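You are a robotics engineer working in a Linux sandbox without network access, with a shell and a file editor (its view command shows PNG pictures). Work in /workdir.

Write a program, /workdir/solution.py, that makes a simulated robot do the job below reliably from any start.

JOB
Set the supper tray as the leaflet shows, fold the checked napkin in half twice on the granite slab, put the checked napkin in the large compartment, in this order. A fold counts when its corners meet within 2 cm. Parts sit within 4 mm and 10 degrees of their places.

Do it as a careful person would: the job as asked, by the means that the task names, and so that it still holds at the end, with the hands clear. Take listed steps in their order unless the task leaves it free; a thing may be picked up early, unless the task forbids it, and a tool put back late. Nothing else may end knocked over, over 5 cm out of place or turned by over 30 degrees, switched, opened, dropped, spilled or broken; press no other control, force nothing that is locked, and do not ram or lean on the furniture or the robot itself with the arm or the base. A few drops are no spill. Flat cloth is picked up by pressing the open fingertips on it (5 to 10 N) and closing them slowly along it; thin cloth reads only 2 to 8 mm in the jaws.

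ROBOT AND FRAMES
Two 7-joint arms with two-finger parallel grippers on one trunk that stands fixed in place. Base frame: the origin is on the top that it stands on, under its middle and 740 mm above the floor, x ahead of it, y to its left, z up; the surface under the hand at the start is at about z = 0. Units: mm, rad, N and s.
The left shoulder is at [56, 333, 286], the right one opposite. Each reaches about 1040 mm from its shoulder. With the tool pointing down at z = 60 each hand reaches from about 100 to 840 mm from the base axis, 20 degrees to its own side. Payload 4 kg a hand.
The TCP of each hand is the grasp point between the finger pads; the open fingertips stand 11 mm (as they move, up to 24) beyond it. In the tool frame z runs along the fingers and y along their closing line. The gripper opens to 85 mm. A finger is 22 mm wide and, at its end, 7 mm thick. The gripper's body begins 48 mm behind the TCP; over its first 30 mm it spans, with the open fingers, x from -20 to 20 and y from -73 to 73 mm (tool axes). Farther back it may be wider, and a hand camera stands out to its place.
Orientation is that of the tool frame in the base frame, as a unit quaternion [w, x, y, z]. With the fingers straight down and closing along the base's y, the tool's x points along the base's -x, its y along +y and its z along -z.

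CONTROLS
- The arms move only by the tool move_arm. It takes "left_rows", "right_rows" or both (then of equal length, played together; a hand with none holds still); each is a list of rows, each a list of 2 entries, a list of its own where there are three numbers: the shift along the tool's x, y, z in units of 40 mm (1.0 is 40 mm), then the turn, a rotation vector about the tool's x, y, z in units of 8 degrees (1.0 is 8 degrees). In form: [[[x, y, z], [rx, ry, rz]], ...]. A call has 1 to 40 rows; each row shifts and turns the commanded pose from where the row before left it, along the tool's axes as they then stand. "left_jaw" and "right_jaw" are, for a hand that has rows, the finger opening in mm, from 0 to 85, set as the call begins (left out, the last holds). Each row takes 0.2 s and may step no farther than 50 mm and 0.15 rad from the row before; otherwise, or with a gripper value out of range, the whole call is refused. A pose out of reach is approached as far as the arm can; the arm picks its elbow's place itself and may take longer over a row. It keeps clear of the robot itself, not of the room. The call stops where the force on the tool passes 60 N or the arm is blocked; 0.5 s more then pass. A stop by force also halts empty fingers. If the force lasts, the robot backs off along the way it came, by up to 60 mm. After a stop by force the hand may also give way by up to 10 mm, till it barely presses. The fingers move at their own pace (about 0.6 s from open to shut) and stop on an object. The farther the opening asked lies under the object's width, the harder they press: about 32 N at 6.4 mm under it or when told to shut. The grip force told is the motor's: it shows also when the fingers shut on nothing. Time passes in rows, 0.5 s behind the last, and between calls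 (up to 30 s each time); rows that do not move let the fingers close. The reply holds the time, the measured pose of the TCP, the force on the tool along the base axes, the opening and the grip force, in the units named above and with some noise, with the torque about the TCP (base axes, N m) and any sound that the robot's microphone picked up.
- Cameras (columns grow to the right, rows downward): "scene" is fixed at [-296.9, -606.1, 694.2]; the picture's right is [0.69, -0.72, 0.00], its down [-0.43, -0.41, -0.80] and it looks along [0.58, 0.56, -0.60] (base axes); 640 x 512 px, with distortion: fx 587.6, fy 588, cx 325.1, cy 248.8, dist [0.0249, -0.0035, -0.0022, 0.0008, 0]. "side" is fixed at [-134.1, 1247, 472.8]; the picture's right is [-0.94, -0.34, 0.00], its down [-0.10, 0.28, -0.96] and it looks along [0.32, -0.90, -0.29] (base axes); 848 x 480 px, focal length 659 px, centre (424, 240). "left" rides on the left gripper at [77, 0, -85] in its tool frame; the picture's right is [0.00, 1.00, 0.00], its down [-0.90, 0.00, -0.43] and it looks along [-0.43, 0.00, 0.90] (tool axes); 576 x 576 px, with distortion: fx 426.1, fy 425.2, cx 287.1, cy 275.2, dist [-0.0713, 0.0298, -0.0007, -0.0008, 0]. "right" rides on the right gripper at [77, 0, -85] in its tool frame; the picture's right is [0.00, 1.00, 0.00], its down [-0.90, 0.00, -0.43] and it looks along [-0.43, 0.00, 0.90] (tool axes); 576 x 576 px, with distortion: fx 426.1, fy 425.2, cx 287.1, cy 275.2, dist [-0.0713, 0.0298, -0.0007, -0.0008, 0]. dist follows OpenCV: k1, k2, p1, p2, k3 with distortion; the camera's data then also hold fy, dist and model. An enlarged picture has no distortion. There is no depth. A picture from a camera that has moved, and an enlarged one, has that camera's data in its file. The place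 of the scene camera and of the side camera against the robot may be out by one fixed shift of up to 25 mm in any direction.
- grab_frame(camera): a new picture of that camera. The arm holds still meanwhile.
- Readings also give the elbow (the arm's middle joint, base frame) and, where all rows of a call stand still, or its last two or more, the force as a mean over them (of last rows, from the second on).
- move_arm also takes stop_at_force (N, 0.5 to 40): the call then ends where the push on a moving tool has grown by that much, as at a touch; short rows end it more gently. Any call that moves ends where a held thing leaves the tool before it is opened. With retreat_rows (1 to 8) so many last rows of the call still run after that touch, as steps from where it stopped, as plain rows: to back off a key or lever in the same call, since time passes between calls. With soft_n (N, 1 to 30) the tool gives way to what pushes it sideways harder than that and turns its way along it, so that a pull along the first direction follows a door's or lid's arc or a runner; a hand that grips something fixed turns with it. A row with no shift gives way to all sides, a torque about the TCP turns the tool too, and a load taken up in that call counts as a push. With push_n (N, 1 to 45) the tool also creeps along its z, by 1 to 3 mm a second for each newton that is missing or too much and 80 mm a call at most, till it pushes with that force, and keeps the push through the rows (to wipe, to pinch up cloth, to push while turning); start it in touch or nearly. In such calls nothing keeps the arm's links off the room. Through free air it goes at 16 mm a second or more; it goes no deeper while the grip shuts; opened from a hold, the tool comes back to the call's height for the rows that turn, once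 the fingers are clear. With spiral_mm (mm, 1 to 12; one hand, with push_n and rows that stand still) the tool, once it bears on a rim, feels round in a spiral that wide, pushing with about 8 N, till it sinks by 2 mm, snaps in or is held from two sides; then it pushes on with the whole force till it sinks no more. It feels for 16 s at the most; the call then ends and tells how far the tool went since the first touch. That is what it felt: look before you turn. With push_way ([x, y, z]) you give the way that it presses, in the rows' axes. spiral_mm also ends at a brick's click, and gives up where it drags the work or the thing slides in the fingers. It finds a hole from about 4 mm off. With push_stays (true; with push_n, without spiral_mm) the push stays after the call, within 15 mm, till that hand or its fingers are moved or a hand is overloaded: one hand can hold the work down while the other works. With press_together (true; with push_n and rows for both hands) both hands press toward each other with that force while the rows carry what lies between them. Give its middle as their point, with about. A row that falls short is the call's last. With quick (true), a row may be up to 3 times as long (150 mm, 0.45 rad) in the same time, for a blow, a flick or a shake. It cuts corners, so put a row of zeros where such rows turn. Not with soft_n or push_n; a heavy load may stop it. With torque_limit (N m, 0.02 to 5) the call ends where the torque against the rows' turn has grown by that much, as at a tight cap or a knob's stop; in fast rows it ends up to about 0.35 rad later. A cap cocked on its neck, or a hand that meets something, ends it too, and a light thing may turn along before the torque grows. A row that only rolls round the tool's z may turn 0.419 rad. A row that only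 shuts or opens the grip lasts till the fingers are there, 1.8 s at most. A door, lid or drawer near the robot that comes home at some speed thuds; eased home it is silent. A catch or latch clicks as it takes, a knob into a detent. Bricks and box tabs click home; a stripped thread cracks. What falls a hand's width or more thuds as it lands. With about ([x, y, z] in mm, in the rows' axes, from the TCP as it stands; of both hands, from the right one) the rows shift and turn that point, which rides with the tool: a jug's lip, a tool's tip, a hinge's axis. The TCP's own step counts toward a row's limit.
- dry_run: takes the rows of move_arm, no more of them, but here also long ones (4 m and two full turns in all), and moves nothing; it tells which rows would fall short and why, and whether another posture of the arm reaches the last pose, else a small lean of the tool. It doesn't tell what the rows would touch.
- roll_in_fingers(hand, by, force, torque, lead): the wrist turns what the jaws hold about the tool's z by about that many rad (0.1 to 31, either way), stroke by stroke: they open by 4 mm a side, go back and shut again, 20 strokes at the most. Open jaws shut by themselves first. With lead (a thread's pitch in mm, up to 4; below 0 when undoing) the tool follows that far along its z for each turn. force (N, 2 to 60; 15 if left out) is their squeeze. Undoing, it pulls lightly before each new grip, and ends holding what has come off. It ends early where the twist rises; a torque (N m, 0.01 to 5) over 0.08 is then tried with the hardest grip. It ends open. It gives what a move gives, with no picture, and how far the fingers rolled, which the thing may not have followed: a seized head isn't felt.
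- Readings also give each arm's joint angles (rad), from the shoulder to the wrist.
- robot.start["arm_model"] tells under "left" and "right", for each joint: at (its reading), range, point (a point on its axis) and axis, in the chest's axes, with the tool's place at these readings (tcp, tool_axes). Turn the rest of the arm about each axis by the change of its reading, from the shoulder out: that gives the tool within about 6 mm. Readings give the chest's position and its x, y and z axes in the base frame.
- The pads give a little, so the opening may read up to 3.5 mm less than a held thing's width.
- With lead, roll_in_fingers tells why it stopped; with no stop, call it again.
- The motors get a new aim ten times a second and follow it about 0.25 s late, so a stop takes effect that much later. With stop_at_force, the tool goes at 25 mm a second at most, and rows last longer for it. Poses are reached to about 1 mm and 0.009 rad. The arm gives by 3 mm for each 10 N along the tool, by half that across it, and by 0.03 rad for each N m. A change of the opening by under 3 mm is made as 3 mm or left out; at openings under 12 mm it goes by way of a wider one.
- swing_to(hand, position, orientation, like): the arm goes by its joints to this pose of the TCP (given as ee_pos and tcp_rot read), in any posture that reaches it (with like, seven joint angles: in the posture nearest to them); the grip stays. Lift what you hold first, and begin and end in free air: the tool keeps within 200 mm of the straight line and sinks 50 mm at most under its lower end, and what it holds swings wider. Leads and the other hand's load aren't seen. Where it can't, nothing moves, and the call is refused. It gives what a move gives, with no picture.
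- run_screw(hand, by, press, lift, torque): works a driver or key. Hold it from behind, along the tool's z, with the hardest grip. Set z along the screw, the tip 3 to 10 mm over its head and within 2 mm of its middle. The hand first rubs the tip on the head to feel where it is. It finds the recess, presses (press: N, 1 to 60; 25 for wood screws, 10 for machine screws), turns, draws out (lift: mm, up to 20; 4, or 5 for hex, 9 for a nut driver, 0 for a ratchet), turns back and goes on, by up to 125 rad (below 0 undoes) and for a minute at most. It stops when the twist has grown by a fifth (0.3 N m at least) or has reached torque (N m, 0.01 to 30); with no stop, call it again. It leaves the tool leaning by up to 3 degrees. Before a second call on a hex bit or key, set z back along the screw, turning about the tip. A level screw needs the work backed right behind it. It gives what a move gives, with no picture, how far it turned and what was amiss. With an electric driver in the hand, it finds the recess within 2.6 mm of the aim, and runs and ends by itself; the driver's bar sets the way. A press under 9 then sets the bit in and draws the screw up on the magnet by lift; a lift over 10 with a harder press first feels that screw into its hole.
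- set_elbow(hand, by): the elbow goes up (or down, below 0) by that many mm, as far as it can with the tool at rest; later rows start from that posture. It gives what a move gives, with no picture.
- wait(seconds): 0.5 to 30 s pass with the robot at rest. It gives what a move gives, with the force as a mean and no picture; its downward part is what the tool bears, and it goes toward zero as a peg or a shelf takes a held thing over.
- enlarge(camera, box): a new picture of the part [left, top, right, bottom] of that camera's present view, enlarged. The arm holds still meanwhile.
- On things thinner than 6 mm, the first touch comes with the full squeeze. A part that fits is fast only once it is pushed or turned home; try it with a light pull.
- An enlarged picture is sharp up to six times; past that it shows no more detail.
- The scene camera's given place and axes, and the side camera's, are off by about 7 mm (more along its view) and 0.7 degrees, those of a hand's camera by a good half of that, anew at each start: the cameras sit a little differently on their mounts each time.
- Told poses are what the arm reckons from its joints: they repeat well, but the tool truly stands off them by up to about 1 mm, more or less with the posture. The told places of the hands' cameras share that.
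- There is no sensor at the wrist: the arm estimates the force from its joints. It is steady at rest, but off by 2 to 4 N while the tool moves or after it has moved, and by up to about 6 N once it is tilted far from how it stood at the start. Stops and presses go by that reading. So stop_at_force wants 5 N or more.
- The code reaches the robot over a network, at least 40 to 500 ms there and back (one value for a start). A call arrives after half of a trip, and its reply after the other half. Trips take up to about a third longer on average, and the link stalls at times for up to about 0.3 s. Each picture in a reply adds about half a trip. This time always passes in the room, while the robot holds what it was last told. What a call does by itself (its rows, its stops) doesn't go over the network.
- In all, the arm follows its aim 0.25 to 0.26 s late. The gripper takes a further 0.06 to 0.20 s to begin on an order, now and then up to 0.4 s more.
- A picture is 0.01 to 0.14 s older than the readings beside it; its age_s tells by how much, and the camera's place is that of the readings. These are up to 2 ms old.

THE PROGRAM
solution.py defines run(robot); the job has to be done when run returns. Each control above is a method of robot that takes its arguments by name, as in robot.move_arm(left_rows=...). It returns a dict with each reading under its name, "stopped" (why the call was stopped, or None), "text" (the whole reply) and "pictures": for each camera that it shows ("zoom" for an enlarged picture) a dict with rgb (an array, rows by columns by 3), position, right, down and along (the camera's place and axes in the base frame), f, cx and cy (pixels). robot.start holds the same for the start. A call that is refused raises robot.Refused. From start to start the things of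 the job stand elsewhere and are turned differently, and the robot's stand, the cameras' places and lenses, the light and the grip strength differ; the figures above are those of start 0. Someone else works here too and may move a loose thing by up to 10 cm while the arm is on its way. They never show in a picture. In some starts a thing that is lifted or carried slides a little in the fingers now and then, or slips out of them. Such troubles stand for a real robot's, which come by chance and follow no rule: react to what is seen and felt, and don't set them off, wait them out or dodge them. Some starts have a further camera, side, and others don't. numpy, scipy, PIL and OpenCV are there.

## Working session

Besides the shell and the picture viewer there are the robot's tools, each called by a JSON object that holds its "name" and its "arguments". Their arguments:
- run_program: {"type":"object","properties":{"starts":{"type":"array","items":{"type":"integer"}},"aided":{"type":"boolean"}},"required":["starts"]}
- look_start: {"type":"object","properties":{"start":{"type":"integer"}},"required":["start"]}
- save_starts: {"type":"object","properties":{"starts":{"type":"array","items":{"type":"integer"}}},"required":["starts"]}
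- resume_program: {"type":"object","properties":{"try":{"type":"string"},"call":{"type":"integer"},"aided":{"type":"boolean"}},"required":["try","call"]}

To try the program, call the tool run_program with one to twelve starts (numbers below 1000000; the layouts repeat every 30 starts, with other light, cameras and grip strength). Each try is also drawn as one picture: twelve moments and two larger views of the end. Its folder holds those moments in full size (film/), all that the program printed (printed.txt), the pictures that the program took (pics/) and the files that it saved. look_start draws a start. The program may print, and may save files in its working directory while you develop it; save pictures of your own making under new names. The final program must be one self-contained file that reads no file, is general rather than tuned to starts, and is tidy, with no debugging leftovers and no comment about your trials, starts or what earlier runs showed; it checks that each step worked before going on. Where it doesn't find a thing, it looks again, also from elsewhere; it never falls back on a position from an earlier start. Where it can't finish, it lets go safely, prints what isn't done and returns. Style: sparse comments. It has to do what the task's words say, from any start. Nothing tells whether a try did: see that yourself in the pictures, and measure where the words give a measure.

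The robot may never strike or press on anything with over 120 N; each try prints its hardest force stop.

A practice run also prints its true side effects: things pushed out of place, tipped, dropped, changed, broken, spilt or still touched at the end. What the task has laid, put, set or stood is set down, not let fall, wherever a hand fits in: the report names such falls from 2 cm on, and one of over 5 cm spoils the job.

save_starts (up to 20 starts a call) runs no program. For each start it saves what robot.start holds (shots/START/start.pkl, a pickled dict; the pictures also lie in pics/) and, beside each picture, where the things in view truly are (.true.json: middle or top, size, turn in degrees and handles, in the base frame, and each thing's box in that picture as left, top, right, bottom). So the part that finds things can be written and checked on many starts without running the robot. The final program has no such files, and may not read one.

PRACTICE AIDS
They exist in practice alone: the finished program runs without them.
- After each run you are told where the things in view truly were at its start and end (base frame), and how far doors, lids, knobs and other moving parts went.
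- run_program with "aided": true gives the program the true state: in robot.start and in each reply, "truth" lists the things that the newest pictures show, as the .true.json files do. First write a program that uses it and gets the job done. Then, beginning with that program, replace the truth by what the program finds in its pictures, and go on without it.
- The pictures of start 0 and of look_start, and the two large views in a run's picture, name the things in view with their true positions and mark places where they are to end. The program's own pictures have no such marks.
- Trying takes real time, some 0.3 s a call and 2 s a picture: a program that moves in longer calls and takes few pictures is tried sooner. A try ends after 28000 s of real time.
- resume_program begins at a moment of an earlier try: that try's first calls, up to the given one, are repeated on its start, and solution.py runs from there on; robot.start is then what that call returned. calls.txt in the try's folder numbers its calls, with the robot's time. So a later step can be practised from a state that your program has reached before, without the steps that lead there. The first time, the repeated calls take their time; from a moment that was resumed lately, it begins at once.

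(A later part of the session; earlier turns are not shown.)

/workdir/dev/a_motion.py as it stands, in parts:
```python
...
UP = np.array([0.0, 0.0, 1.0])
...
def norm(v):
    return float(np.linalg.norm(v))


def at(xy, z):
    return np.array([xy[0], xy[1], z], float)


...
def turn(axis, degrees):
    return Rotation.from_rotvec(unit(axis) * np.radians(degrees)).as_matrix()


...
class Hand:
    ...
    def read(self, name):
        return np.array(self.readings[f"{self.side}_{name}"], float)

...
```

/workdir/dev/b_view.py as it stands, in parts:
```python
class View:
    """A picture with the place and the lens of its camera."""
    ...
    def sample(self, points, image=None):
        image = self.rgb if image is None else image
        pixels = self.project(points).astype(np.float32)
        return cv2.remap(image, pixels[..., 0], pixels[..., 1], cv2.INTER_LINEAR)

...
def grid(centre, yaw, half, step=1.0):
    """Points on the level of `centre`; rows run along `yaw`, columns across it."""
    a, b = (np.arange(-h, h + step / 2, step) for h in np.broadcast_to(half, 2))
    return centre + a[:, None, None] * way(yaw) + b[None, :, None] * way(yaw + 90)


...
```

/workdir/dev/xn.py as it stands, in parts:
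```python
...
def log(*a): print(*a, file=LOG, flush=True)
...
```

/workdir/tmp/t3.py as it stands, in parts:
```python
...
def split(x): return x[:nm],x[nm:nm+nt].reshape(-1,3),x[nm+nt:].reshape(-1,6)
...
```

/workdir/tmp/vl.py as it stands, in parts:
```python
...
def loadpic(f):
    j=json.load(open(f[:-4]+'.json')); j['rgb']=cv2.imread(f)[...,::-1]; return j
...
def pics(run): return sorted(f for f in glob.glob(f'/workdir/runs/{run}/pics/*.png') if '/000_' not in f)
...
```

{"name": "run_program", "arguments": {"starts": [5430,5431,5433,5434,5436,5437,5440,5441,5443,5444,5451,5453], "aided": true}}

```text
start 5430: the program crashed; ended at 53 s after 18 calls; force stops 0; side effects: none; picture: runs/025_start5430/film.png
truly, at the start (base frame, mm): soup cup middle [277.0, 378.0, 34.0], turned -109.0 degrees; soup cup cover middle [344.0, 318.0, 17.0], turned -93.0 degrees; salt pot middle [447.0, 454.0, 27.0], turned 125.0 degrees; pepper pot middle [530.0, 531.0, 27.0], turned -140.0 degrees; relish dish middle [460.0, 334.0, 16.0], turned -91.0 degrees; beech soup spoon middle [193.0, 418.0, 7.0], turned -59.0 degrees; checked napkin middle [371.0, -241.0, 8.0], its own corners [[209.0, -69.0, 9.0], [202.0, -392.0, 9.0], [525.0, -406.0, 9.0], [532.0, -82.0, 9.0]], 100% lying open; granite slab top [371.0, -240.0, 8.0], turned -91.0 degrees; large compartment top [301.0, 161.0, 6.0], turned -91.0 degrees; empanada middle [340.0, 626.0, 23.0], turned -97.0 degrees; white pizza box inner wall middle [352.0, 764.0, 2.0], turned to 0.0 degrees (shut 90.0, open 0.0); empanada middle [258.0, 627.0, 23.0], turned -86.0 degrees; white pizza box wall top middle [352.0, 791.0, 2.0], turned to -0.0 degrees (shut 90.0, open 0.0); walnut board middle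 [340.0, 626.0, 6.0], turned -91.0 degrees; white pizza box front wall middle [353.0, 818.0, 2.0], turned to -0.0 degrees (shut 90.0, open 0.0); empanada middle [422.0, 624.0, 23.0], turned -88.0 degrees
truly, at the end (base frame, mm): soup cup middle [277.0, 378.0, 34.0], turned -109.0 degrees; soup cup cover middle [344.0, 318.0, 17.0], turned -93.0 degrees; salt pot middle [447.0, 454.0, 27.0], turned 125.0 degrees; pepper pot middle [530.0, 531.0, 27.0], turned -140.0 degrees; relish dish middle [460.0, 334.0, 16.0], turned -91.0 degrees; beech soup spoon middle [193.0, 418.0, 7.0], turned -59.0 degrees; checked napkin middle [371.0, -241.0, 8.0], its own corners [[209.0, -69.0, 9.0], [202.0, -392.0, 9.0], [525.0, -406.0, 9.0], [532.0, -82.0, 9.0]], 100% lying open; granite slab top [371.0, -240.0, 8.0], turned -91.0 degrees; large compartment top [301.0, 161.0, 6.0], turned -91.0 degrees
truly, parts that move: white pizza box inner wall turns from 90 (shut) to 0 (open) degrees: 0 at the start, 0 to 0 on the way, 0 at the end; white pizza box wall top turns from 90 (shut) to 0 (open) degrees: -0 at the start, -0 to -0 on the way, -0 at the end; white pizza box front wall turns from 90 (shut) to 0 (open) degrees: -0 at the start, -0 to -0 on the way, -0 at the end
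Traceback (most recent call last):
  File "solution.py", line 888, in run
    tray = np.array(TRUTH['granite slab']['top']) + [-14, 370, 0]; room.tray = np.array([tray[0], tray[1], -1.0]); room.leaflets = [(at(np.array(TRUTH['leaflet']['centre']) - [96, -2, 0], 0), -1.0, 212)]
                                                                                                                                                 ~~~~~^^^^^^^^^^^
KeyError: 'leaflet'

start 5431: the program ran to its end; ended at 354 s after 155 calls; force stops 0; side effects: none; picture: runs/025_start5431/film.png
truly, at the start (base frame, mm): soup cup middle [119.0, -215.0, 34.0], turned -61.0 degrees; soup cup cover middle [304.0, -238.0, 17.0], turned -103.0 degrees; salt pot middle [503.0, -54.0, 27.0], turned 155.0 degrees; pepper pot middle [505.0, -152.0, 27.0], turned -71.0 degrees; relish dish middle [434.0, -202.0, 16.0], turned -82.0 degrees; beech soup spoon middle [233.0, -122.0, 7.0], turned -121.0 degrees; checked napkin middle [371.0, -806.0, 8.0], its own corners [[209.0, -634.0, 9.0], [202.0, -958.0, 9.0], [525.0, -972.0, 9.0], [532.0, -648.0, 9.0]], 100% lying open; granite slab top [371.0, -806.0, 8.0], turned -91.0 degrees; large compartment top [301.0, -404.0, 6.0], turned -91.0 degrees; empanada middle [340.0, 60.0, 23.0], turned -97.0 degrees; empanada middle [422.0, 59.0, 23.0], turned -88.0 degrees; walnut board middle [340.0, 60.0, 6.0], turned -91.0 degrees; supper tray middle [357.0, -435.0, 9.0], turned -91.0 degrees; empanada middle [258.0, 61.0, 23.0], turned -86.0 degrees; leaflet middle [646.0, -390.0, 133.0], turned -91.0 degrees; white pizza box inner wall middle [352.0, 198.0, 2.0], turned to 0.0 degrees (shut 90.0, open 0.0)
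truly, at the end (base frame, mm): soup cup middle [463.0, -351.0, 40.0], turned -128.0 degrees; soup cup cover middle [463.0, -350.0, 84.0], turned -126.0 degrees; salt pot middle [442.0, -496.0, 33.0], turned 149.0 degrees; pepper pot middle [483.0, -542.0, 33.0], turned -91.0 degrees; relish dish middle [462.0, -432.0, 22.0], turned 162.0 degrees; beech soup spoon middle [294.0, -542.0, 13.0], turned -91.0 degrees; checked napkin middle [371.0, -806.0, 8.0], its own corners [[209.0, -634.0, 9.0], [202.0, -958.0, 9.0], [525.0, -972.0, 9.0], [532.0, -648.0, 9.0]], 100% lying open; granite slab top [371.0, -806.0, 8.0], turned -91.0 degrees; large compartment top [301.0, -405.0, 6.0], turned -91.0 degrees; supper tray middle [357.0, -436.0, 9.0], turned -91.0 degrees; leaflet middle [646.0, -390.0, 133.0], turned -91.0 degrees
truly, parts that move: white pizza box inner wall turns from 90 (shut) to 0 (open) degrees: 0 at the start, 0 to 0 on the way, 0 at the end; white pizza box wall top turns from 90 (shut) to 0 (open) degrees: -0 at the start, -0 to -0 on the way, -0 at the end; white pizza box front wall turns from 90 (shut) to 0 (open) degrees: -0 at the start, -0 to -0 on the way, -0 at the end; white pizza box right front ear turns from 90 (shut) to 0 (open) degrees: -0 at the start, -0 to -0 on the way, -0 at the end

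start 5433: the program ran to its end; ended at 264 s after 140 calls; force stops 0; side effects: none; picture: runs/025_start5433/film.png
truly, at the start (base frame, mm): soup cup middle [98.0, -72.0, 34.0], turned -141.0 degrees; soup cup cover middle [260.0, -11.0, 17.0], turned -125.0 degrees; salt pot middle [429.0, 120.0, 27.0], turned 133.0 degrees; pepper pot middle [475.0, 150.0, 27.0], turned -144.0 degrees; relish dish middle [401.0, -43.0, 16.0], turned -117.0 degrees; beech soup spoon middle [228.0, 78.0, 7.0], turned -80.0 degrees; checked napkin middle [371.0, -594.0, 8.0], its own corners [[209.0, -422.0, 9.0], [202.0, -746.0, 9.0], [525.0, -759.0, 9.0], [532.0, -436.0, 9.0]], 100% lying open; granite slab top [371.0, -593.0, 8.0], turned -91.0 degrees; large compartment top [301.0, -192.0, 6.0], turned -91.0 degrees; leaflet middle [646.0, -178.0, 133.0], turned -91.0 degrees; supper tray middle [357.0, -223.0, 9.0], turned -91.0 degrees
truly, at the end (base frame, mm): soup cup middle [463.0, -137.0, 40.0], turned 164.0 degrees; soup cup cover middle [463.0, -135.0, 84.0], turned -157.0 degrees; salt pot middle [443.0, -282.0, 33.0], turned 149.0 degrees; pepper pot middle [483.0, -330.0, 33.0], turned 149.0 degrees; relish dish middle [462.0, -219.0, 22.0], turned -142.0 degrees; beech soup spoon middle [295.0, -328.0, 13.0], turned -91.0 degrees; checked napkin middle [371.0, -594.0, 8.0], its own corners [[209.0, -422.0, 9.0], [202.0, -746.0, 9.0], [525.0, -759.0, 9.0], [532.0, -436.0, 9.0]], 100% lying open; granite slab top [371.0, -593.0, 8.0], turned -91.0 degrees; large compartment top [301.0, -192.0, 6.0], turned -91.0 degrees; supper tray middle [357.0, -223.0, 9.0], turned -91.0 degrees; leaflet middle [646.0, -178.0, 133.0], turned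 -91.0 degrees; white pizza box left back ear middle [241.0, 707.0, 2.0], turned to 0.0 degrees (shut 90.0, open 0.0)
truly, parts that move: white pizza box left back ear turns from 90 (shut) to 0 (open) degrees: 0 at the start, 0 to 0 on the way, 0 at the end; white pizza box inner wall turns from 90 (shut) to 0 (open) degrees: 0 at the start, 0 to 0 on the way, 0 at the end; white pizza box wall top turns from 90 (shut) to 0 (open) degrees: -0 at the start, -0 to -0 on the way, -0 at the end; white pizza box right front ear turns from 90 (shut) to 0 (open) degrees: -0 at the start, -0 to -0 on the way, -0 at the end; white pizza box front wall turns from 90 (shut) to 0 (open) degrees: -0 at the start, -0 to -0 on the way, -0 at the end; white pizza box left front ear turns from 90 (shut) to 0 (open) degrees: -0 at the start, -0 to -0 on the way, -0 at the end

start 5434: the program ran to its end; ended at 278 s after 162 calls; force stops 0; side effects: none; picture: runs/025_start5434/film.png
truly, at the start (base frame, mm): soup cup middle [143.0, 6.0, 34.0], turned -72.0 degrees; soup cup cover middle [373.0, -22.0, 17.0], turned -105.0 degrees; salt pot middle [442.0, 121.0, 27.0], turned -176.0 degrees; pepper pot middle [480.0, 65.0, 27.0], turned 71.0 degrees; relish dish middle [505.0, 169.0, 16.0], turned 58.0 degrees; beech soup spoon middle [283.0, 100.0, 7.0], turned -77.0 degrees; checked napkin middle [371.0, -594.0, 8.0], its own corners [[209.0, -422.0, 9.0], [202.0, -746.0, 9.0], [525.0, -759.0, 9.0], [532.0, -436.0, 9.0]], 100% lying open; granite slab top [371.0, -593.0, 8.0], turned -91.0 degrees; large compartment top [301.0, -192.0, 6.0], turned -91.0 degrees; leaflet middle [646.0, -178.0, 133.0], turned -91.0 degrees; supper tray middle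 [357.0, -223.0, 9.0], turned -91.0 degrees; empanada middle [422.0, 271.0, 23.0], turned -88.0 degrees
truly, at the end (base frame, mm): soup cup middle [463.0, -138.0, 40.0], turned -122.0 degrees; soup cup cover middle [463.0, -136.0, 84.0], turned -123.0 degrees; salt pot middle [442.0, -282.0, 33.0], turned 150.0 degrees; pepper pot middle [483.0, -330.0, 33.0], turned 29.0 degrees; relish dish middle [463.0, -219.0, 22.0], turned 82.0 degrees; beech soup spoon middle [295.0, -330.0, 13.0], turned -91.0 degrees; checked napkin middle [371.0, -594.0, 8.0], its own corners [[209.0, -422.0, 9.0], [202.0, -746.0, 9.0], [525.0, -759.0, 9.0], [532.0, -436.0, 9.0]], 100% lying open; granite slab top [371.0, -593.0, 8.0], turned -91.0 degrees; large compartment top [301.0, -192.0, 6.0], turned -91.0 degrees; supper tray middle [357.0, -223.0, 9.0], turned -91.0 degrees; leaflet middle [646.0, -178.0, 133.0], turned -91.0 degrees; white pizza box left back ear middle [241.0, 707.0, 2.0], turned to 0.0 degrees (shut 90.0, open 0.0)
truly, parts that move: white pizza box left back ear turns from 90 (shut) to 0 (open) degrees: 0 at the start, 0 to 0 on the way, 0 at the end; white pizza box inner wall turns from 90 (shut) to 0 (open) degrees: 0 at the start, 0 to 0 on the way, 0 at the end; white pizza box right front ear turns from 90 (shut) to 0 (open) degrees: -0 at the start, -0 to -0 on the way, -0 at the end; white pizza box wall top turns from 90 (shut) to 0 (open) degrees: -0 at the start, -0 to -0 on the way, -0 at the end; white pizza box front wall turns from 90 (shut) to 0 (open) degrees: -0 at the start, -0 to -0 on the way, -0 at the end

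start 5436: the program crashed; ended at 37 s after 14 calls; force stops 0; side effects: none; picture: runs/025_start5436/film.png
truly, at the start (base frame, mm): soup cup middle [106.0, -219.0, 34.0], turned -32.0 degrees; soup cup cover middle [248.0, -190.0, 17.0], turned -114.0 degrees; salt pot middle [501.0, -48.0, 27.0], turned 130.0 degrees; pepper pot middle [455.0, -117.0, 27.0], turned -36.0 degrees; relish dish middle [396.0, -270.0, 16.0], turned -95.0 degrees; beech soup spoon middle [216.0, -116.0, 7.0], turned -87.0 degrees; checked napkin middle [371.0, -806.0, 8.0], its own corners [[209.0, -634.0, 9.0], [202.0, -958.0, 9.0], [525.0, -972.0, 9.0], [532.0, -648.0, 9.0]], 100% lying open; granite slab top [371.0, -806.0, 8.0], turned -91.0 degrees; large compartment top [301.0, -404.0, 6.0], turned -91.0 degrees; empanada middle [422.0, 59.0, 23.0], turned -88.0 degrees; empanada middle [340.0, 60.0, 23.0], turned -97.0 degrees; walnut board middle [340.0, 60.0, 6.0], turned -91.0 degrees; empanada middle [258.0, 61.0, 23.0], turned -86.0 degrees; supper tray middle [357.0, -435.0, 9.0], turned -91.0 degrees; white pizza box inner wall middle [352.0, 198.0, 2.0], turned to 0.0 degrees (shut 90.0, open 0.0); white pizza box wall top middle [352.0, 225.0, 2.0], turned to -0.0 degrees (shut 90.0, open 0.0)
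truly, at the end (base frame, mm): soup cup middle [106.0, -219.0, 34.0], turned -32.0 degrees; soup cup cover middle [248.0, -190.0, 17.0], turned -114.0 degrees; salt pot middle [501.0, -48.0, 27.0], turned 130.0 degrees; pepper pot middle [455.0, -117.0, 27.0], turned -36.0 degrees; relish dish middle [396.0, -270.0, 16.0], turned -95.0 degrees; beech soup spoon middle [216.0, -116.0, 7.0], turned -87.0 degrees; checked napkin middle [371.0, -806.0, 8.0], its own corners [[209.0, -634.0, 9.0], [202.0, -958.0, 9.0], [525.0, -972.0, 9.0], [532.0, -648.0, 9.0]], 100% lying open; granite slab top [371.0, -806.0, 8.0], turned -91.0 degrees; large compartment top [301.0, -404.0, 6.0], turned -91.0 degrees
truly, parts that move: white pizza box inner wall turns from 90 (shut) to 0 (open) degrees: 0 at the start, 0 to 0 on the way, 0 at the end; white pizza box wall top turns from 90 (shut) to 0 (open) degrees: -0 at the start, -0 to -0 on the way, -0 at the end; white pizza box front wall turns from 90 (shut) to 0 (open) degrees: -0 at the start, -0 to -0 on the way, -0 at the end
Traceback (most recent call last):
  File "solution.py", line 888, in run
    tray = np.array(TRUTH['granite slab']['top']) + [-14, 370, 0]; room.tray = np.array([tray[0], tray[1], -1.0]); room.leaflets = [(at(np.array(TRUTH['leaflet']['centre']) - [96, -2, 0], 0), -1.0, 212)]
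                                                                                                                                                 ~~~~~^^^^^^^^^^^
KeyError: 'leaflet'

start 5437: the program ran to its end; ended at 328 s after 153 calls; force stops 0; side effects: none; picture: runs/025_start5437/film.png
truly, at the start (base frame, mm): soup cup middle [195.0, 393.0, 34.0], turned -91.0 degrees; soup cup cover middle [359.0, 448.0, 17.0], turned -61.0 degrees; salt pot middle [471.0, 526.0, 27.0], turned -104.0 degrees; pepper pot middle [545.0, 609.0, 27.0], turned -119.0 degrees; relish dish middle [511.0, 457.0, 16.0], turned -95.0 degrees; beech soup spoon middle [264.0, 553.0, 7.0], turned -97.0 degrees; checked napkin middle [407.0, -135.0, 8.0], its own corners [[244.0, 37.0, 9.0], [237.0, -286.0, 9.0], [560.0, -300.0, 9.0], [567.0, 24.0, 9.0]], 100% lying open; granite slab top [406.0, -134.0, 8.0], turned -91.0 degrees; large compartment top [336.0, 267.0, 6.0], turned -91.0 degrees; leaflet middle [682.0, 282.0, 133.0], turned -91.0 degrees; empanada middle [457.0, 730.0, 23.0], turned -88.0 degrees; supper tray middle [392.0, 236.0, 9.0], turned -91.0 degrees; empanada middle [375.0, 732.0, 23.0], turned -97.0 degrees; walnut board middle [375.0, 732.0, 6.0], turned -91.0 degrees; empanada middle [293.0, 733.0, 23.0], turned -86.0 degrees
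truly, at the end (base frame, mm): soup cup middle [499.0, 323.0, 40.0], turned -116.0 degrees; soup cup cover middle [498.0, 322.0, 84.0], turned -84.0 degrees; salt pot middle [478.0, 176.0, 33.0], turned -91.0 degrees; pepper pot middle [518.0, 129.0, 33.0], turned 150.0 degrees; relish dish middle [497.0, 239.0, 22.0], turned -122.0 degrees; beech soup spoon middle [330.0, 128.0, 13.0], turned -91.0 degrees; checked napkin middle [407.0, -135.0, 8.0], its own corners [[244.0, 37.0, 9.0], [237.0, -286.0, 9.0], [560.0, -300.0, 9.0], [567.0, 24.0, 9.0]], 100% lying open; granite slab top [406.0, -134.0, 8.0], turned -91.0 degrees; large compartment top [336.0, 267.0, 6.0], turned -91.0 degrees; supper tray middle [392.0, 236.0, 9.0], turned -91.0 degrees; leaflet middle [682.0, 282.0, 133.0], turned -91.0 degrees
truly, parts that move: white pizza box inner wall turns from 90 (shut) to 0 (open) degrees: 0 at the start, 0 to 0 on the way, 0 at the end; white pizza box right front ear turns from 90 (shut) to 0 (open) degrees: -0 at the start, -0 to -0 on the way, -0 at the end; white pizza box wall top turns from 90 (shut) to 0 (open) degrees: -0 at the start, -0 to -0 on the way, -0 at the end

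start 5440: the program ran to its end; ended at 412 s after 159 calls; force stops 0; side effects: none; picture: runs/025_start5440/film.png
truly, at the start (base frame, mm): soup cup middle [258.0, 459.0, 34.0], turned -129.0 degrees; soup cup cover middle [184.0, 398.0, 17.0], turned -63.0 degrees; salt pot middle [528.0, 585.0, 27.0], turned 156.0 degrees; pepper pot middle [509.0, 483.0, 27.0], turned 81.0 degrees; relish dish middle [392.0, 382.0, 16.0], turned -75.0 degrees; beech soup spoon middle [277.0, 522.0, 7.0], turned -83.0 degrees; checked napkin middle [371.0, -170.0, 8.0], its own corners [[209.0, 2.0, 9.0], [202.0, -322.0, 9.0], [525.0, -335.0, 9.0], [532.0, -12.0, 9.0]], 100% lying open; granite slab top [371.0, -169.0, 8.0], turned -91.0 degrees; large compartment top [301.0, 232.0, 6.0], turned -91.0 degrees; empanada middle [422.0, 695.0, 23.0], turned -88.0 degrees; empanada middle [340.0, 696.0, 23.0], turned -97.0 degrees; walnut board middle [340.0, 696.0, 6.0], turned -91.0 degrees; empanada middle [258.0, 698.0, 23.0], turned -86.0 degrees; supper tray middle [357.0, 201.0, 9.0], turned -91.0 degrees; leaflet middle [646.0, 247.0, 133.0], turned -91.0 degrees; white pizza box inner wall middle [352.0, 834.0, 2.0], turned to 0.0 degrees (shut 90.0, open 0.0)
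truly, at the end (base frame, mm): soup cup middle [464.0, 287.0, 40.0], turned -169.0 degrees; soup cup cover middle [464.0, 286.0, 84.0], turned -103.0 degrees; salt pot middle [442.0, 140.0, 33.0], turned 150.0 degrees; pepper pot middle [483.0, 93.0, 33.0], turned 30.0 degrees; relish dish middle [462.0, 204.0, 22.0], turned -99.0 degrees; beech soup spoon middle [296.0, 95.0, 13.0], turned -91.0 degrees; checked napkin middle [371.0, -170.0, 8.0], its own corners [[209.0, 2.0, 9.0], [202.0, -322.0, 9.0], [525.0, -335.0, 9.0], [532.0, -12.0, 9.0]], 100% lying open; granite slab top [371.0, -169.0, 8.0], turned -91.0 degrees; large compartment top [301.0, 232.0, 6.0], turned -91.0 degrees; supper tray middle [357.0, 201.0, 9.0], turned -91.0 degrees; leaflet middle [646.0, 247.0, 133.0], turned -91.0 degrees
truly, parts that move: white pizza box inner wall turns from 90 (shut) to 0 (open) degrees: 0 at the start, 0 to 0 on the way, 0 at the end; white pizza box right front ear turns from 90 (shut) to 0 (open) degrees: -0 at the start, -0 to -0 on the way, -0 at the end; white pizza box wall top turns from 90 (shut) to 0 (open) degrees: -0 at the start, -0 to -0 on the way, -0 at the end

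start 5441: the program crashed; ended at 228 s after 124 calls; force stops 0; side effects: none; picture: runs/025_start5441/film.png
truly, at the start (base frame, mm): soup cup middle [253.0, 339.0, 34.0], turned -119.0 degrees; soup cup cover middle [339.0, 319.0, 17.0], turned -109.0 degrees; salt pot middle [505.0, 434.0, 27.0], turned -8.0 degrees; pepper pot middle [489.0, 507.0, 27.0], turned -145.0 degrees; relish dish middle [418.0, 375.0, 16.0], turned -66.0 degrees; beech soup spoon middle [153.0, 444.0, 7.0], turned -118.0 degrees; checked napkin middle [371.0, -241.0, 8.0], its own corners [[209.0, -69.0, 9.0], [202.0, -392.0, 9.0], [525.0, -406.0, 9.0], [532.0, -82.0, 9.0]], 100% lying open; granite slab top [371.0, -240.0, 8.0], turned -91.0 degrees; large compartment top [301.0, 161.0, 6.0], turned -91.0 degrees; supper tray middle [357.0, 130.0, 9.0], turned -91.0 degrees; leaflet middle [646.0, 176.0, 133.0], turned -91.0 degrees
truly, at the end (base frame, mm): soup cup middle [464.0, 216.0, 40.0], turned -138.0 degrees; soup cup cover middle [464.0, 217.0, 84.0], turned -122.0 degrees; salt pot middle [443.0, 71.0, 33.0], turned -91.0 degrees; pepper pot middle [482.0, 24.0, 33.0], turned 149.0 degrees; relish dish middle [462.0, 134.0, 22.0], turned -99.0 degrees; beech soup spoon middle [153.0, 444.0, 7.0], turned -118.0 degrees; checked napkin middle [371.0, -241.0, 8.0], its own corners [[209.0, -69.0, 9.0], [202.0, -392.0, 9.0], [525.0, -406.0, 9.0], [532.0, -82.0, 9.0]], 100% lying open; granite slab top [371.0, -240.0, 8.0], turned -91.0 degrees; large compartment top [301.0, 161.0, 6.0], turned -91.0 degrees; empanada middle [340.0, 626.0, 23.0], turned -97.0 degrees; empanada middle [258.0, 627.0, 23.0], turned -86.0 degrees; empanada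 middle [422.0, 624.0, 23.0], turned -88.0 degrees; walnut board middle [340.0, 626.0, 6.0], turned -91.0 degrees; white pizza box inner wall middle [352.0, 764.0, 2.0], turned to 0.0 degrees (shut 90.0, open 0.0); white pizza box wall top middle [352.0, 791.0, 2.0], turned to -0.0 degrees (shut 90.0, open 0.0); white pizza box front wall middle [353.0, 818.0, 2.0], turned to -0.0 degrees (shut 90.0, open 0.0)
truly, parts that move: white pizza box inner wall turns from 90 (shut) to 0 (open) degrees: 0 at the start, 0 to 0 on the way, 0 at the end; white pizza box right front ear turns from 90 (shut) to 0 (open) degrees: -0 at the start, -0 to -0 on the way, -0 at the end; white pizza box wall top turns from 90 (shut) to 0 (open) degrees: -0 at the start, -0 to -0 on the way, -0 at the end; white pizza box front wall turns from 90 (shut) to 0 (open) degrees: -0 at the start, -0 to -0 on the way, -0 at the end; white pizza box left front ear turns from 90 (shut) to 0 (open) degrees: -0 at the start, -0 to -0 on the way, -0 at the end
Traceback (most recent call last):
  File "solution.py", line 343, in travel
    self.swing(back[0], q)
    ~~~~~~~~~~^^^^^^^^^^^^
  File "solution.py", line 291, in swing
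    return self.call("swing_to", hand=self.side, position=pose[0].tolist(),
           ~~~~~~~~~^^^^^^^^^^^^^^^^^^^^^^^^^^^^^^^^^^^^^^^^^^^^^^^^^^^^^^^
  File "solution.py", line 859, in _watch
    r = _logged2(self, control, **k); COUNT[0] += 1
  File "solution.py", line 734, in _logged
    r = _call(self, control, **k); h = self.side
  File "solution.py", line 260, in call
    reply = getattr(self.robot, control)(**arguments)
Refused: it found no way there; nothing moved

The above exception was the direct cause of the following exception:

Traceback (most recent call last):
  File "solution.py", line 911, in run
    H.travel(W, jaw=part.opening); TAG[0] = 'hover ' + n; H.picture()
    ~~~~~~~~^^^^^^^^^^^^^^^^^^^^^
  File "solution.py", line 345, in travel
    raise Trouble("the arm can't swing there") from error
<run_path>.Trouble: the arm can't swing there

start 5443: the program ran to its end; ended at 364 s after 154 calls; force stops 0; side effects: none; picture: runs/025_start5443/film.png
truly, at the start (base frame, mm): soup cup middle [270.0, 349.0, 34.0], turned -82.0 degrees; soup cup cover middle [416.0, 380.0, 17.0], turned -92.0 degrees; salt pot middle [472.0, 497.0, 27.0], turned 49.0 degrees; pepper pot middle [510.0, 434.0, 27.0], turned -59.0 degrees; relish dish middle [536.0, 542.0, 16.0], turned -54.0 degrees; beech soup spoon middle [328.0, 483.0, 7.0], turned -88.0 degrees; checked napkin middle [407.0, -205.0, 8.0], its own corners [[244.0, -33.0, 9.0], [237.0, -357.0, 9.0], [560.0, -370.0, 9.0], [567.0, -47.0, 9.0]], 100% lying open; granite slab top [406.0, -205.0, 8.0], turned -91.0 degrees; large compartment top [336.0, 197.0, 6.0], turned -91.0 degrees; empanada middle [457.0, 660.0, 23.0], turned -88.0 degrees; empanada middle [375.0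, 661.0, 23.0], turned -97.0 degrees; walnut board middle [375.0, 661.0, 6.0], turned -91.0 degrees; supper tray middle [392.0, 166.0, 9.0], turned -91.0 degrees; empanada middle [293.0, 662.0, 23.0], turned -86.0 degrees; leaflet middle [682.0, 233.0, 133.0], turned -91.0 degrees
truly, at the end (base frame, mm): soup cup middle [500.0, 251.0, 40.0], turned -128.0 degrees; soup cup cover middle [500.0, 253.0, 84.0], turned -110.0 degrees; salt pot middle [478.0, 107.0, 33.0], turned 30.0 degrees; pepper pot middle [520.0, 59.0, 33.0], turned -90.0 degrees; relish dish middle [498.0, 169.0, 22.0], turned -128.0 degrees; beech soup spoon middle [331.0, 60.0, 13.0], turned -91.0 degrees; checked napkin middle [407.0, -205.0, 8.0], its own corners [[244.0, -33.0, 9.0], [237.0, -357.0, 9.0], [560.0, -370.0, 9.0], [567.0, -47.0, 9.0]], 100% lying open; granite slab top [406.0, -205.0, 8.0], turned -91.0 degrees; large compartment top [336.0, 197.0, 6.0], turned -91.0 degrees; supper tray middle [392.0, 166.0, 9.0], turned -91.0 degrees; leaflet middle [682.0, 233.0, 133.0], turned -91.0 degrees
truly, parts that move: white pizza box inner wall turns from 90 (shut) to 0 (open) degrees: 0 at the start, 0 to 0 on the way, 0 at the end; white pizza box left front ear turns from 90 (shut) to 0 (open) degrees: -0 at the start, -0 to -0 on the way, -0 at the end; white pizza box right front ear turns from 90 (shut) to 0 (open) degrees: -0 at the start, -0 to -0 on the way, -0 at the end; white pizza box wall top turns from 90 (shut) to 0 (open) degrees: -0 at the start, -0 to -0 on the way, -0 at the end

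start 5444: the program ran to its end; ended at 387 s after 182 calls; force stops 0; side effects: none; picture: runs/025_start5444/film.png
truly, at the start (base frame, mm): soup cup middle [97.0, -179.0, 34.0], turned -37.0 degrees; soup cup cover middle [307.0, -244.0, 17.0], turned -122.0 degrees; salt pot middle [528.0, -63.0, 27.0], turned 163.0 degrees; pepper pot middle [450.0, -117.0, 27.0], turned -31.0 degrees; relish dish middle [458.0, -218.0, 16.0], turned -88.0 degrees; beech soup spoon middle [292.0, -150.0, 7.0], turned -113.0 degrees; checked napkin middle [371.0, -806.0, 8.0], its own corners [[209.0, -634.0, 9.0], [202.0, -958.0, 9.0], [525.0, -972.0, 9.0], [532.0, -648.0, 9.0]], 100% lying open; granite slab top [371.0, -806.0, 8.0], turned -91.0 degrees; large compartment top [301.0, -404.0, 6.0], turned -91.0 degrees; empanada middle [422.0, 59.0, 23.0], turned -88.0 degrees; empanada middle [340.0, 60.0, 23.0], turned -97.0 degrees; walnut board middle [340.0, 60.0, 6.0], turned -91.0 degrees; empanada middle [258.0, 61.0, 23.0], turned -86.0 degrees; supper tray middle [357.0, -435.0, 9.0], turned -91.0 degrees; white pizza box inner wall middle [352.0, 198.0, 2.0], turned to 0.0 degrees (shut 90.0, open 0.0); leaflet middle [646.0, -390.0, 133.0], turned -91.0 degrees
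truly, at the end (base frame, mm): soup cup middle [463.0, -350.0, 40.0], turned -92.0 degrees; soup cup cover middle [463.0, -349.0, 84.0], turned -147.0 degrees; salt pot middle [441.0, -495.0, 33.0], turned 151.0 degrees; pepper pot middle [483.0, -541.0, 33.0], turned -90.0 degrees; relish dish middle [462.0, -432.0, 22.0], turned -117.0 degrees; beech soup spoon middle [295.0, -542.0, 13.0], turned -91.0 degrees; checked napkin middle [371.0, -806.0, 8.0], its own corners [[209.0, -634.0, 9.0], [202.0, -958.0, 9.0], [525.0, -972.0, 9.0], [532.0, -648.0, 9.0]], 100% lying open; granite slab top [371.0, -806.0, 8.0], turned -91.0 degrees; large compartment top [301.0, -404.0, 6.0], turned -91.0 degrees; supper tray middle [357.0, -435.0, 9.0], turned -91.0 degrees; leaflet middle [646.0, -390.0, 133.0], turned -91.0 degrees
truly, parts that move: white pizza box inner wall turns from 90 (shut) to 0 (open) degrees: 0 at the start, 0 to 0 on the way, 0 at the end; white pizza box wall top turns from 90 (shut) to 0 (open) degrees: -0 at the start, -0 to -0 on the way, -0 at the end; white pizza box front wall turns from 90 (shut) to 0 (open) degrees: -0 at the start, -0 to -0 on the way, -0 at the end; white pizza box left front ear turns from 90 (shut) to 0 (open) degrees: -0 at the start, -0 to -0 on the way, -0 at the end; white pizza box right front ear turns from 90 (shut) to 0 (open) degrees: -0 at the start, -0 to -0 on the way, -0 at the end

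start 5451: the program crashed; ended at 51 s after 16 calls; force stops 0; side effects: none; picture: runs/025_start5451/film.png
truly, at the start (base frame, mm): soup cup middle [158.0, 250.0, 34.0], turned -109.0 degrees; soup cup cover middle [325.0, 347.0, 17.0], turned -109.0 degrees; salt pot middle [472.0, 477.0, 27.0], turned 56.0 degrees; pepper pot middle [553.0, 477.0, 27.0], turned -88.0 degrees; relish dish middle [489.0, 398.0, 16.0], turned 42.0 degrees; beech soup spoon middle [310.0, 445.0, 7.0], turned -118.0 degrees; checked napkin middle [371.0, -241.0, 8.0], its own corners [[209.0, -69.0, 9.0], [202.0, -392.0, 9.0], [525.0, -406.0, 9.0], [532.0, -82.0, 9.0]], 100% lying open; granite slab top [371.0, -240.0, 8.0], turned -91.0 degrees; large compartment top [301.0, 161.0, 6.0], turned -91.0 degrees; empanada middle [340.0, 626.0, 23.0], turned -97.0 degrees; white pizza box inner wall middle [352.0, 764.0, 2.0], turned to 0.0 degrees (shut 90.0, open 0.0); white pizza box wall top middle [352.0, 791.0, 2.0], turned to -0.0 degrees (shut 90.0, open 0.0); empanada middle [258.0, 627.0, 23.0], turned -86.0 degrees; walnut board middle [340.0, 626.0, 6.0], turned -91.0 degrees; white pizza box front wall middle [353.0, 818.0, 2.0], turned to -0.0 degrees (shut 90.0, open 0.0); empanada middle [422.0, 624.0, 23.0], turned -88.0 degrees
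truly, at the end (base frame, mm): soup cup middle [158.0, 250.0, 34.0], turned -109.0 degrees; soup cup cover middle [325.0, 347.0, 17.0], turned -109.0 degrees; salt pot middle [472.0, 477.0, 27.0], turned 56.0 degrees; pepper pot middle [553.0, 477.0, 27.0], turned -88.0 degrees; relish dish middle [489.0, 398.0, 16.0], turned 42.0 degrees; beech soup spoon middle [310.0, 445.0, 7.0], turned -118.0 degrees; checked napkin middle [371.0, -241.0, 8.0], its own corners [[209.0, -69.0, 9.0], [202.0, -392.0, 9.0], [525.0, -406.0, 9.0], [532.0, -82.0, 9.0]], 100% lying open; granite slab top [371.0, -240.0, 8.0], turned -91.0 degrees; large compartment top [301.0, 161.0, 6.0], turned -91.0 degrees
truly, parts that move: white pizza box inner wall turns from 90 (shut) to 0 (open) degrees: 0 at the start, 0 to 0 on the way, 0 at the end; white pizza box wall top turns from 90 (shut) to 0 (open) degrees: -0 at the start, -0 to -0 on the way, -0 at the end; white pizza box front wall turns from 90 (shut) to 0 (open) degrees: -0 at the start, -0 to -0 on the way, -0 at the end
Traceback (most recent call last):
  File "solution.py", line 888, in run
    tray = np.array(TRUTH['granite slab']['top']) + [-14, 370, 0]; room.tray = np.array([tray[0], tray[1], -1.0]); room.leaflets = [(at(np.array(TRUTH['leaflet']['centre']) - [96, -2, 0], 0), -1.0, 212)]
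                                                                                                                                                 ~~~~~^^^^^^^^^^^
KeyError: 'leaflet'

start 5453: the program ran to its end; ended at 279 s after 167 calls; force stops 0; side effects: none; picture: runs/025_start5453/film.png
truly, at the start (base frame, mm): soup cup middle [100.0, 68.0, 34.0], turned -82.0 degrees; soup cup cover middle [263.0, 34.0, 17.0], turned -61.0 degrees; salt pot middle [514.0, 137.0, 27.0], turned 87.0 degrees; pepper pot middle [450.0, 173.0, 27.0], turned 61.0 degrees; relish dish middle [419.0, 83.0, 16.0], turned -73.0 degrees; beech soup spoon middle [273.0, 144.0, 7.0], turned -67.0 degrees; checked napkin middle [371.0, -524.0, 8.0], its own corners [[209.0, -352.0, 9.0], [202.0, -675.0, 9.0], [525.0, -689.0, 9.0], [532.0, -365.0, 9.0]], 100% lying open; granite slab top [371.0, -523.0, 8.0], turned -91.0 degrees; large compartment top [301.0, -122.0, 6.0], turned -91.0 degrees; leaflet middle [646.0, -107.0, 133.0], turned -91.0 degrees; supper tray middle [357.0, -152.0, 9.0], turned -91.0 degrees
truly, at the end (base frame, mm): soup cup middle [464.0, -67.0, 40.0], turned -132.0 degrees; soup cup cover middle [464.0, -66.0, 84.0], turned -85.0 degrees; salt pot middle [442.0, -211.0, 33.0], turned 29.0 degrees; pepper pot middle [482.0, -260.0, 33.0], turned 28.0 degrees; relish dish middle [462.0, -148.0, 22.0], turned -97.0 degrees; beech soup spoon middle [294.0, -257.0, 13.0], turned -91.0 degrees; checked napkin middle [371.0, -524.0, 8.0], its own corners [[209.0, -352.0, 9.0], [202.0, -675.0, 9.0], [525.0, -689.0, 9.0], [532.0, -365.0, 9.0]], 100% lying open; granite slab top [371.0, -523.0, 8.0], turned -91.0 degrees;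 large compartment top [301.0, -122.0, 6.0], turned -91.0 degrees; supper tray middle [357.0, -153.0, 9.0], turned -91.0 degrees; leaflet middle [646.0, -107.0, 133.0], turned -91.0 degrees
truly, parts that move: white pizza box inner wall turns from 90 (shut) to 0 (open) degrees: 0 at the start, 0 to 0 on the way, 0 at the end; white pizza box wall top turns from 90 (shut) to 0 (open) degrees: -0 at the start, -0 to -0 on the way, -0 at the end
```

```bash
cd /workdir; cat > tmp/sl.py <<'E'
import sys,glob,re,numpy as np
np.set_printoptions(precision=1,suppress=True)
for d in sorted(glob.glob(f'/workdir/runs/{sys.argv[1]}_*')):
    out=[]; H=[]; 
    for l in open(d+'/log.txt'):
        if l.startswith('LOC gripped'): n=l.split()[2]; H=[]; gf=l.split()[-1]
        elif l.startswith('   held'):
            v=[float(x) for x in re.findall(r'-?\d+\.?\d*',l)]; H.append(v)
        elif l.startswith('LOC down'):
            H=np.array(H); dv=H[-2]-H[0]; dz=float(re.findall(r'-?\d+\.?\d*',l)[2]); out.append(f"{n}:{dv[:3].round().astype(int).tolist()} t{H[0,3]:.0f}/{H[-2,3]:.0f} y{(dv[4]+180)%360-180:.0f} dz{dz:.0f}".replace(', ',','))
        elif l.startswith('LOC moved') or 'left the tool' in l and l.startswith('LOC') or l.startswith('LOC lying'): out.append('\n    '+re.sub(r'\s+',' ',l[4:].strip())+'\n   ')
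    if out: print(d[-4:],gf,' '.join(out))
E
python3 tmp/sl.py 025; tail -4 runs/025_start5441/log.txt | cut -c1-330
```

```text
5431 33.8 cup:[0,0,0] t1/1 y0 dz1 cover:[0,0,1] t0/1 y0 dz1 
    moved relish dish [ 434. -202. 16. -82. 0.] [ 462. -236. 16. -82. 0.] call 65 move_arm [ 433.2 -203.9 81.9]
    
    moved relish dish [ 462. -236. 16. -82. 0.] [ 467. -242. 16. -82. 0.] call 66 grab_frame [ 433.2 -203.9 81.9]
    dish:[0,0,0] t1/0 y-1 dz0 salt:[-1,1,0] t0/0 y0 dz-1 pepper:[0,0,1] t0/0 y0 dz0 spoon:[1,0,0] t1/0 y0 dz-0
5433 28.0 cup:[0,0,1] t0/0 y0 dz6 
    moved soup cup [ 465. -137. 46. 163. 0.] [ 461. -136. 43. 164. 5.] call 36 move_arm [ 502.2 -144.1 78.5]
    
    moved soup cup [ 461. -136. 43. 164. 5.] [ 463. -137. 40. 164. 0.] call 54 move_arm [ 463.6 -136.1 123.8]
    cover:[1,0,-1] t0/0 y0 dz1 dish:[0,0,0] t0/0 y0 dz0 salt:[0,0,0] t0/0 y-1 dz-0 pepper:[0,0,0] t1/1 y0 dz0 spoon:[0,0,0] t1/1 y0 dz0
5434 23.4 cup:[-1,0,0] t0/1 y1 dz0 cover:[0,0,0] t0/0 y0 dz1 dish:[0,-1,0] t1/0 y0 dz7 
    moved relish dish [ 463. -219. 28. 85. 0.] [ 463. -219. 22. 82. 0.] call 76 move_arm [ 462.3 -221.6 50. ]
    salt:[0,0,0] t0/0 y0 dz6 
    moved salt pot [ 444. -282. 40. 151. 1.] [ 442. -282. 33. 150. 0.] call 96 move_arm [ 443.7 -281.1 50. ]
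    pepper:[1,0,4] t1/2 y-1 dz4 spoon:[4,1,2] t0/1 y-1 dz0 spoon:[0,0,0] t0/0 y-1 dz-0
5437 26.1 
    moved soup cup [195. 393. 34. -91. 0.] [197. 395. 35. -88. 1.] call 34 move_arm [192.3 432.6 68.3]
    cup:[0,-1,1] t1/1 y0 dz0 cover:[-1,0,1] t0/0 y0 dz1 dish:[1,0,0] t0/0 y-1 dz1 salt:[1,0,0] t0/0 y0 dz1 pepper:[0,-1,0] t1/0 y1 dz1 spoon:[1,1,0] t1/0 y0 dz-0
5440 41.2 cup:[-1,0,-1] t1/1 y-1 dz1 cover:[0,0,0] t0/0 y-5 dz1 dish:[0,-1,0] t0/0 y1 dz7 
    moved relish dish [ 463. 203. 28. -101. 1.] [462. 204. 22. -99. 0.] call 86 move_arm [463.3 199.5 48.5]
    salt:[0,0,0] t0/0 y0 dz-0 pepper:[0,0,2] t1/2 y1 dz1 spoon:[0,0,0] t1/0 y0 dz-0
5441 42.7 cup:[0,0,0] t1/1 y-1 dz1 cover:[0,0,-1] t0/0 y0 dz0 dish:[0,0,0] t1/0 y0 dz0 salt:[0,0,0] t0/1 y0 dz1 pepper:[-1,0,0] t0/0 y0 dz1
5443 36.9 
    moved soup cup [270. 349. 34. -82. 0.] [200. 416. 34. -83. 0.] call 31 move_arm [293.4 316.7 121. ]
    cup:[1,0,0] t2/1 y-1 dz-0 cover:[0,0,0] t0/0 y0 dz1 dish:[-1,1,0] t0/0 y0 dz0 salt:[0,1,0] t0/0 y0 dz1 pepper:[0,0,-1] t0/0 y1 dz1 spoon:[0,0,0] t0/0 y0 dz0
5444 42.1 
    moved soup cup [ 97. -179. 34. -37. 0.] [ 131. -197. 34. -38. 0.] call 25 move_arm [ 135.8 -172.2 121.9]
    
    moved soup cup [ 131. -197. 34. -38. 0.] [ 153. -209. 34. -40. 0.] call 26 grab_frame [ 135.8 -172.2 121.9]
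    
    moved soup cup [ 153. -209. 34. -40. 0.] [ 162. -214. 34. -40. 0.] call 27 move_arm [207.5 -25.3 351.6]
    cup:[0,0,0] t2/2 y0 dz1 cover:[-1,-1,2] t0/1 y-4 dz3 dish:[0,0,0] t0/0 y0 dz2 salt:[-1,0,0] t0/0 y0 dz0 pepper:[1,0,0] t0/0 y1 dz1 spoon:[9,0,3] t0/1 y-1 dz0 spoon:[0,0,-1] t0/1 y1 dz1
5453 40.3 cup:[0,0,5] t1/0 y0 dz6 
    stopped stopped in row 2 (right hand): the held thing left the tool; the commanded pose is now the measured one
    cover:[1,0,0] t0/0 y0 dz0 dish:[0,0,0] t1/0 y0 dz0 salt:[1,0,1] t0/0 y0 dz0 pepper:[0,-1,0] t0/0 y0 dz0 
    stopped stopped in row 2 (right hand): the held thing left the tool; the commanded pose is now the measured one
    spoon:[-1,0,0] t1/1 y0 dz0
219.4 move_arm left {'left_rows': 9} -> [448.5, 48.1, 349.5] F [-0.3, 0.3, -0.3] T [-0.02, 0.1, -0.1] gap 54.5 0.0 q [0.76, 0.4, 0.22, 1.21, -0.09, 1.53, -2.54]  real 7.0
223.6 swing_to left {} -> [329.2, 536.7, 349.6] F [0.8, -0.5, 1.1] T [0.03, 0.32, -0.15] gap 54.5 0.0 q [0.62, 0.22, 1.56, 1.68, -0.22, 1.46, -2.18]  real 7.1
225.8 move_arm left {'left_rows': 8, 'left_jaw': 85.0} -> [207.7, 443.7, 200.4] F [0.8, -0.3, 1.2] T [-0.02, 0.09, 0.09] gap 85.1 0.0 q [0.96, 0.32, 1.78, 2.29, -0.15, 1.09, -2.21]  real 3.7
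228.3 move_arm left {'left_rows': 8} -> [329.5, 537.3, 350.6] F [-0.9, 0.2, 0.6] T [-0.09, 0.0, 0.0] gap 85.1 0.0 q [0.6, 0.22, 1.54, 1.67, -0.22, 1.46, -2.18]  real 4.4
```

```bash
cd /workdir; cat >> tmp/vl.py <<'E'
NAMES=dict(cup='soup cup',cover='soup cup cover',dish='relish dish',salt='salt pot',pepper='pepper pot',spoon='beech soup spoon')
def records(run,tag=''):
    out=[]
    with open(f'/workdir/runs/{run}/views.pkl','rb') as f:
        while True:
            try: r=pickle.load(f)
            except EOFError: break
            if r['tag'].startswith(tag): r['file']=f"/workdir/runs/{run}/pics/{r['call']:03d}_{r['side']}.png"; r['run']=run; out.append(r)
    return out
def view_of(r,mount=None): return View(loadpic(r['file']),r['mount'] if mount is None else mount,r['gap'])
def runs(*nn): return [d.split('/')[-1] for n in nn for d in sorted(glob.glob(f'/workdir/runs/{n}_*')) if glob.glob(d+'/views.pkl')]
def tpose(r,n):
    t=r['truth'][NAMES[n]]; return at(t['centre'],t['foot_top_z'][0]),turn(UP,t['yaw']+90)
E
cat > tmp/t14.py <<'E'
exec(open('/workdir/tmp/vl.py').read())
out=[]
for run in ('025_start5431','025_start5437','025_start5434'):
    V=[view_of(r) for r in records(run,'survey')]; g=grid(np.array([400,0,10.]),180,(400,1150),3.0)
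    best=np.full(g.shape[:2],np.inf); im=np.zeros(g.shape,np.uint8)
    for v in V:
        d=np.linalg.norm(g-v.position,axis=-1); d[v.sample(g,v.free)==0]=np.inf; im[d<best]=v.sample(g)[d<best]; best=np.minimum(best,d)
    out.append(im[...,::-1])
cv2.imwrite('tmp/m1.png',cv2.resize(np.vstack(out),None,fx=1.6,fy=1.6))
E
python3 tmp/t14.py
```

```text
Traceback (most recent call last):
  File "/workdir/tmp/t14.py", line 4, in <module>
    V=[view_of(r) for r in records(run,'survey')]; g=grid(np.array([400,0,10.]),180,(400,1150),3.0)
       ~~~~~~~^^^
  File "<string>", line 31, in view_of
  File "<string>", line 6, in loadpic
FileNotFoundError: [Errno 2] No such file or directory: '/workdir/runs/025_start5431/pics/003_left.json'
```

View /workdir/tmp/m1.png

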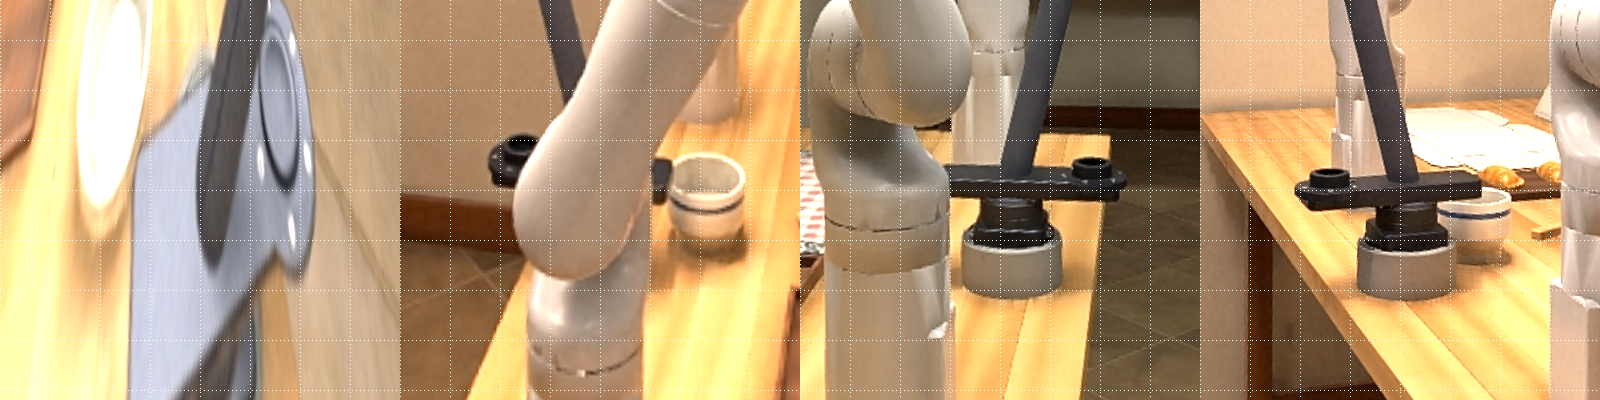

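```bash
cd /workdir; ls runs/025_start5431/pics | grep png | tr '\n' ' '; python3 -c "
exec(open('/workdir/tmp/vl.py').read())
print([r['call'] for r in records('025_start5431')])"
```

```text
000_left.png 000_right.png 000_scene.png 000_side.png 005_left.png 007_left.png 010_left.png 014_right.png 016_right.png 019_right.png 022_right.png 024_right.png 027_right.png 032_right.png 038_right.png 043_right.png 050_right.png 057_right.png 060_right.png 065_right.png 070_right.png 073_right.png 080_right.png 083_right.png 085_right.png 088_right.png 093_right.png 097_right.png 102_right.png 109_right.png 111_right.png 117_right.png 121_right.png 128_right.png 135_right.png 137_right.png 140_right.png 144_right.png 151_right.png 157_right.png 160_right.png 164_right.png 168_right.png 176_right.png 183_right.png 188_right.png [3, 5, 7, 10, 12, 14, 16, 18, 20, 24, 28, 32, 37, 43, 45, 49, 53, 56, 62, 64, 66, 68, 72, 76, 80, 86, 88, 92, 96, 102, 108, 110, 112, 116, 122, 128, 130, 134, 138, 145, 151, 155]
```

```bash
cd /workdir; python3 - <<'E'
s=open('tmp/vl.py').read()
s=s.replace('''    out=[]
    with open(f'/workdir/runs/{run}/views.pkl\'''','''    out=[]; files=iter(f for f in pics(run) if 'left' in f or 'right' in f)
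    with open(f'/workdir/runs/{run}/views.pkl\'''')
s=s.replace('''            if r['tag'].startswith(tag): r['file']=f"/workdir/runs/{run}/pics/{r['call']:03d}_{r['side']}.png"; r['run']=run; out.append(r)''','''            r['file']=next(files,None); r['run']=run
            if r['tag'].startswith(tag) and r['file']: out.append(r)''')
open('tmp/vl.py','w').write(s)
E
python3 tmp/t14.py
```

```text
(no output)
```

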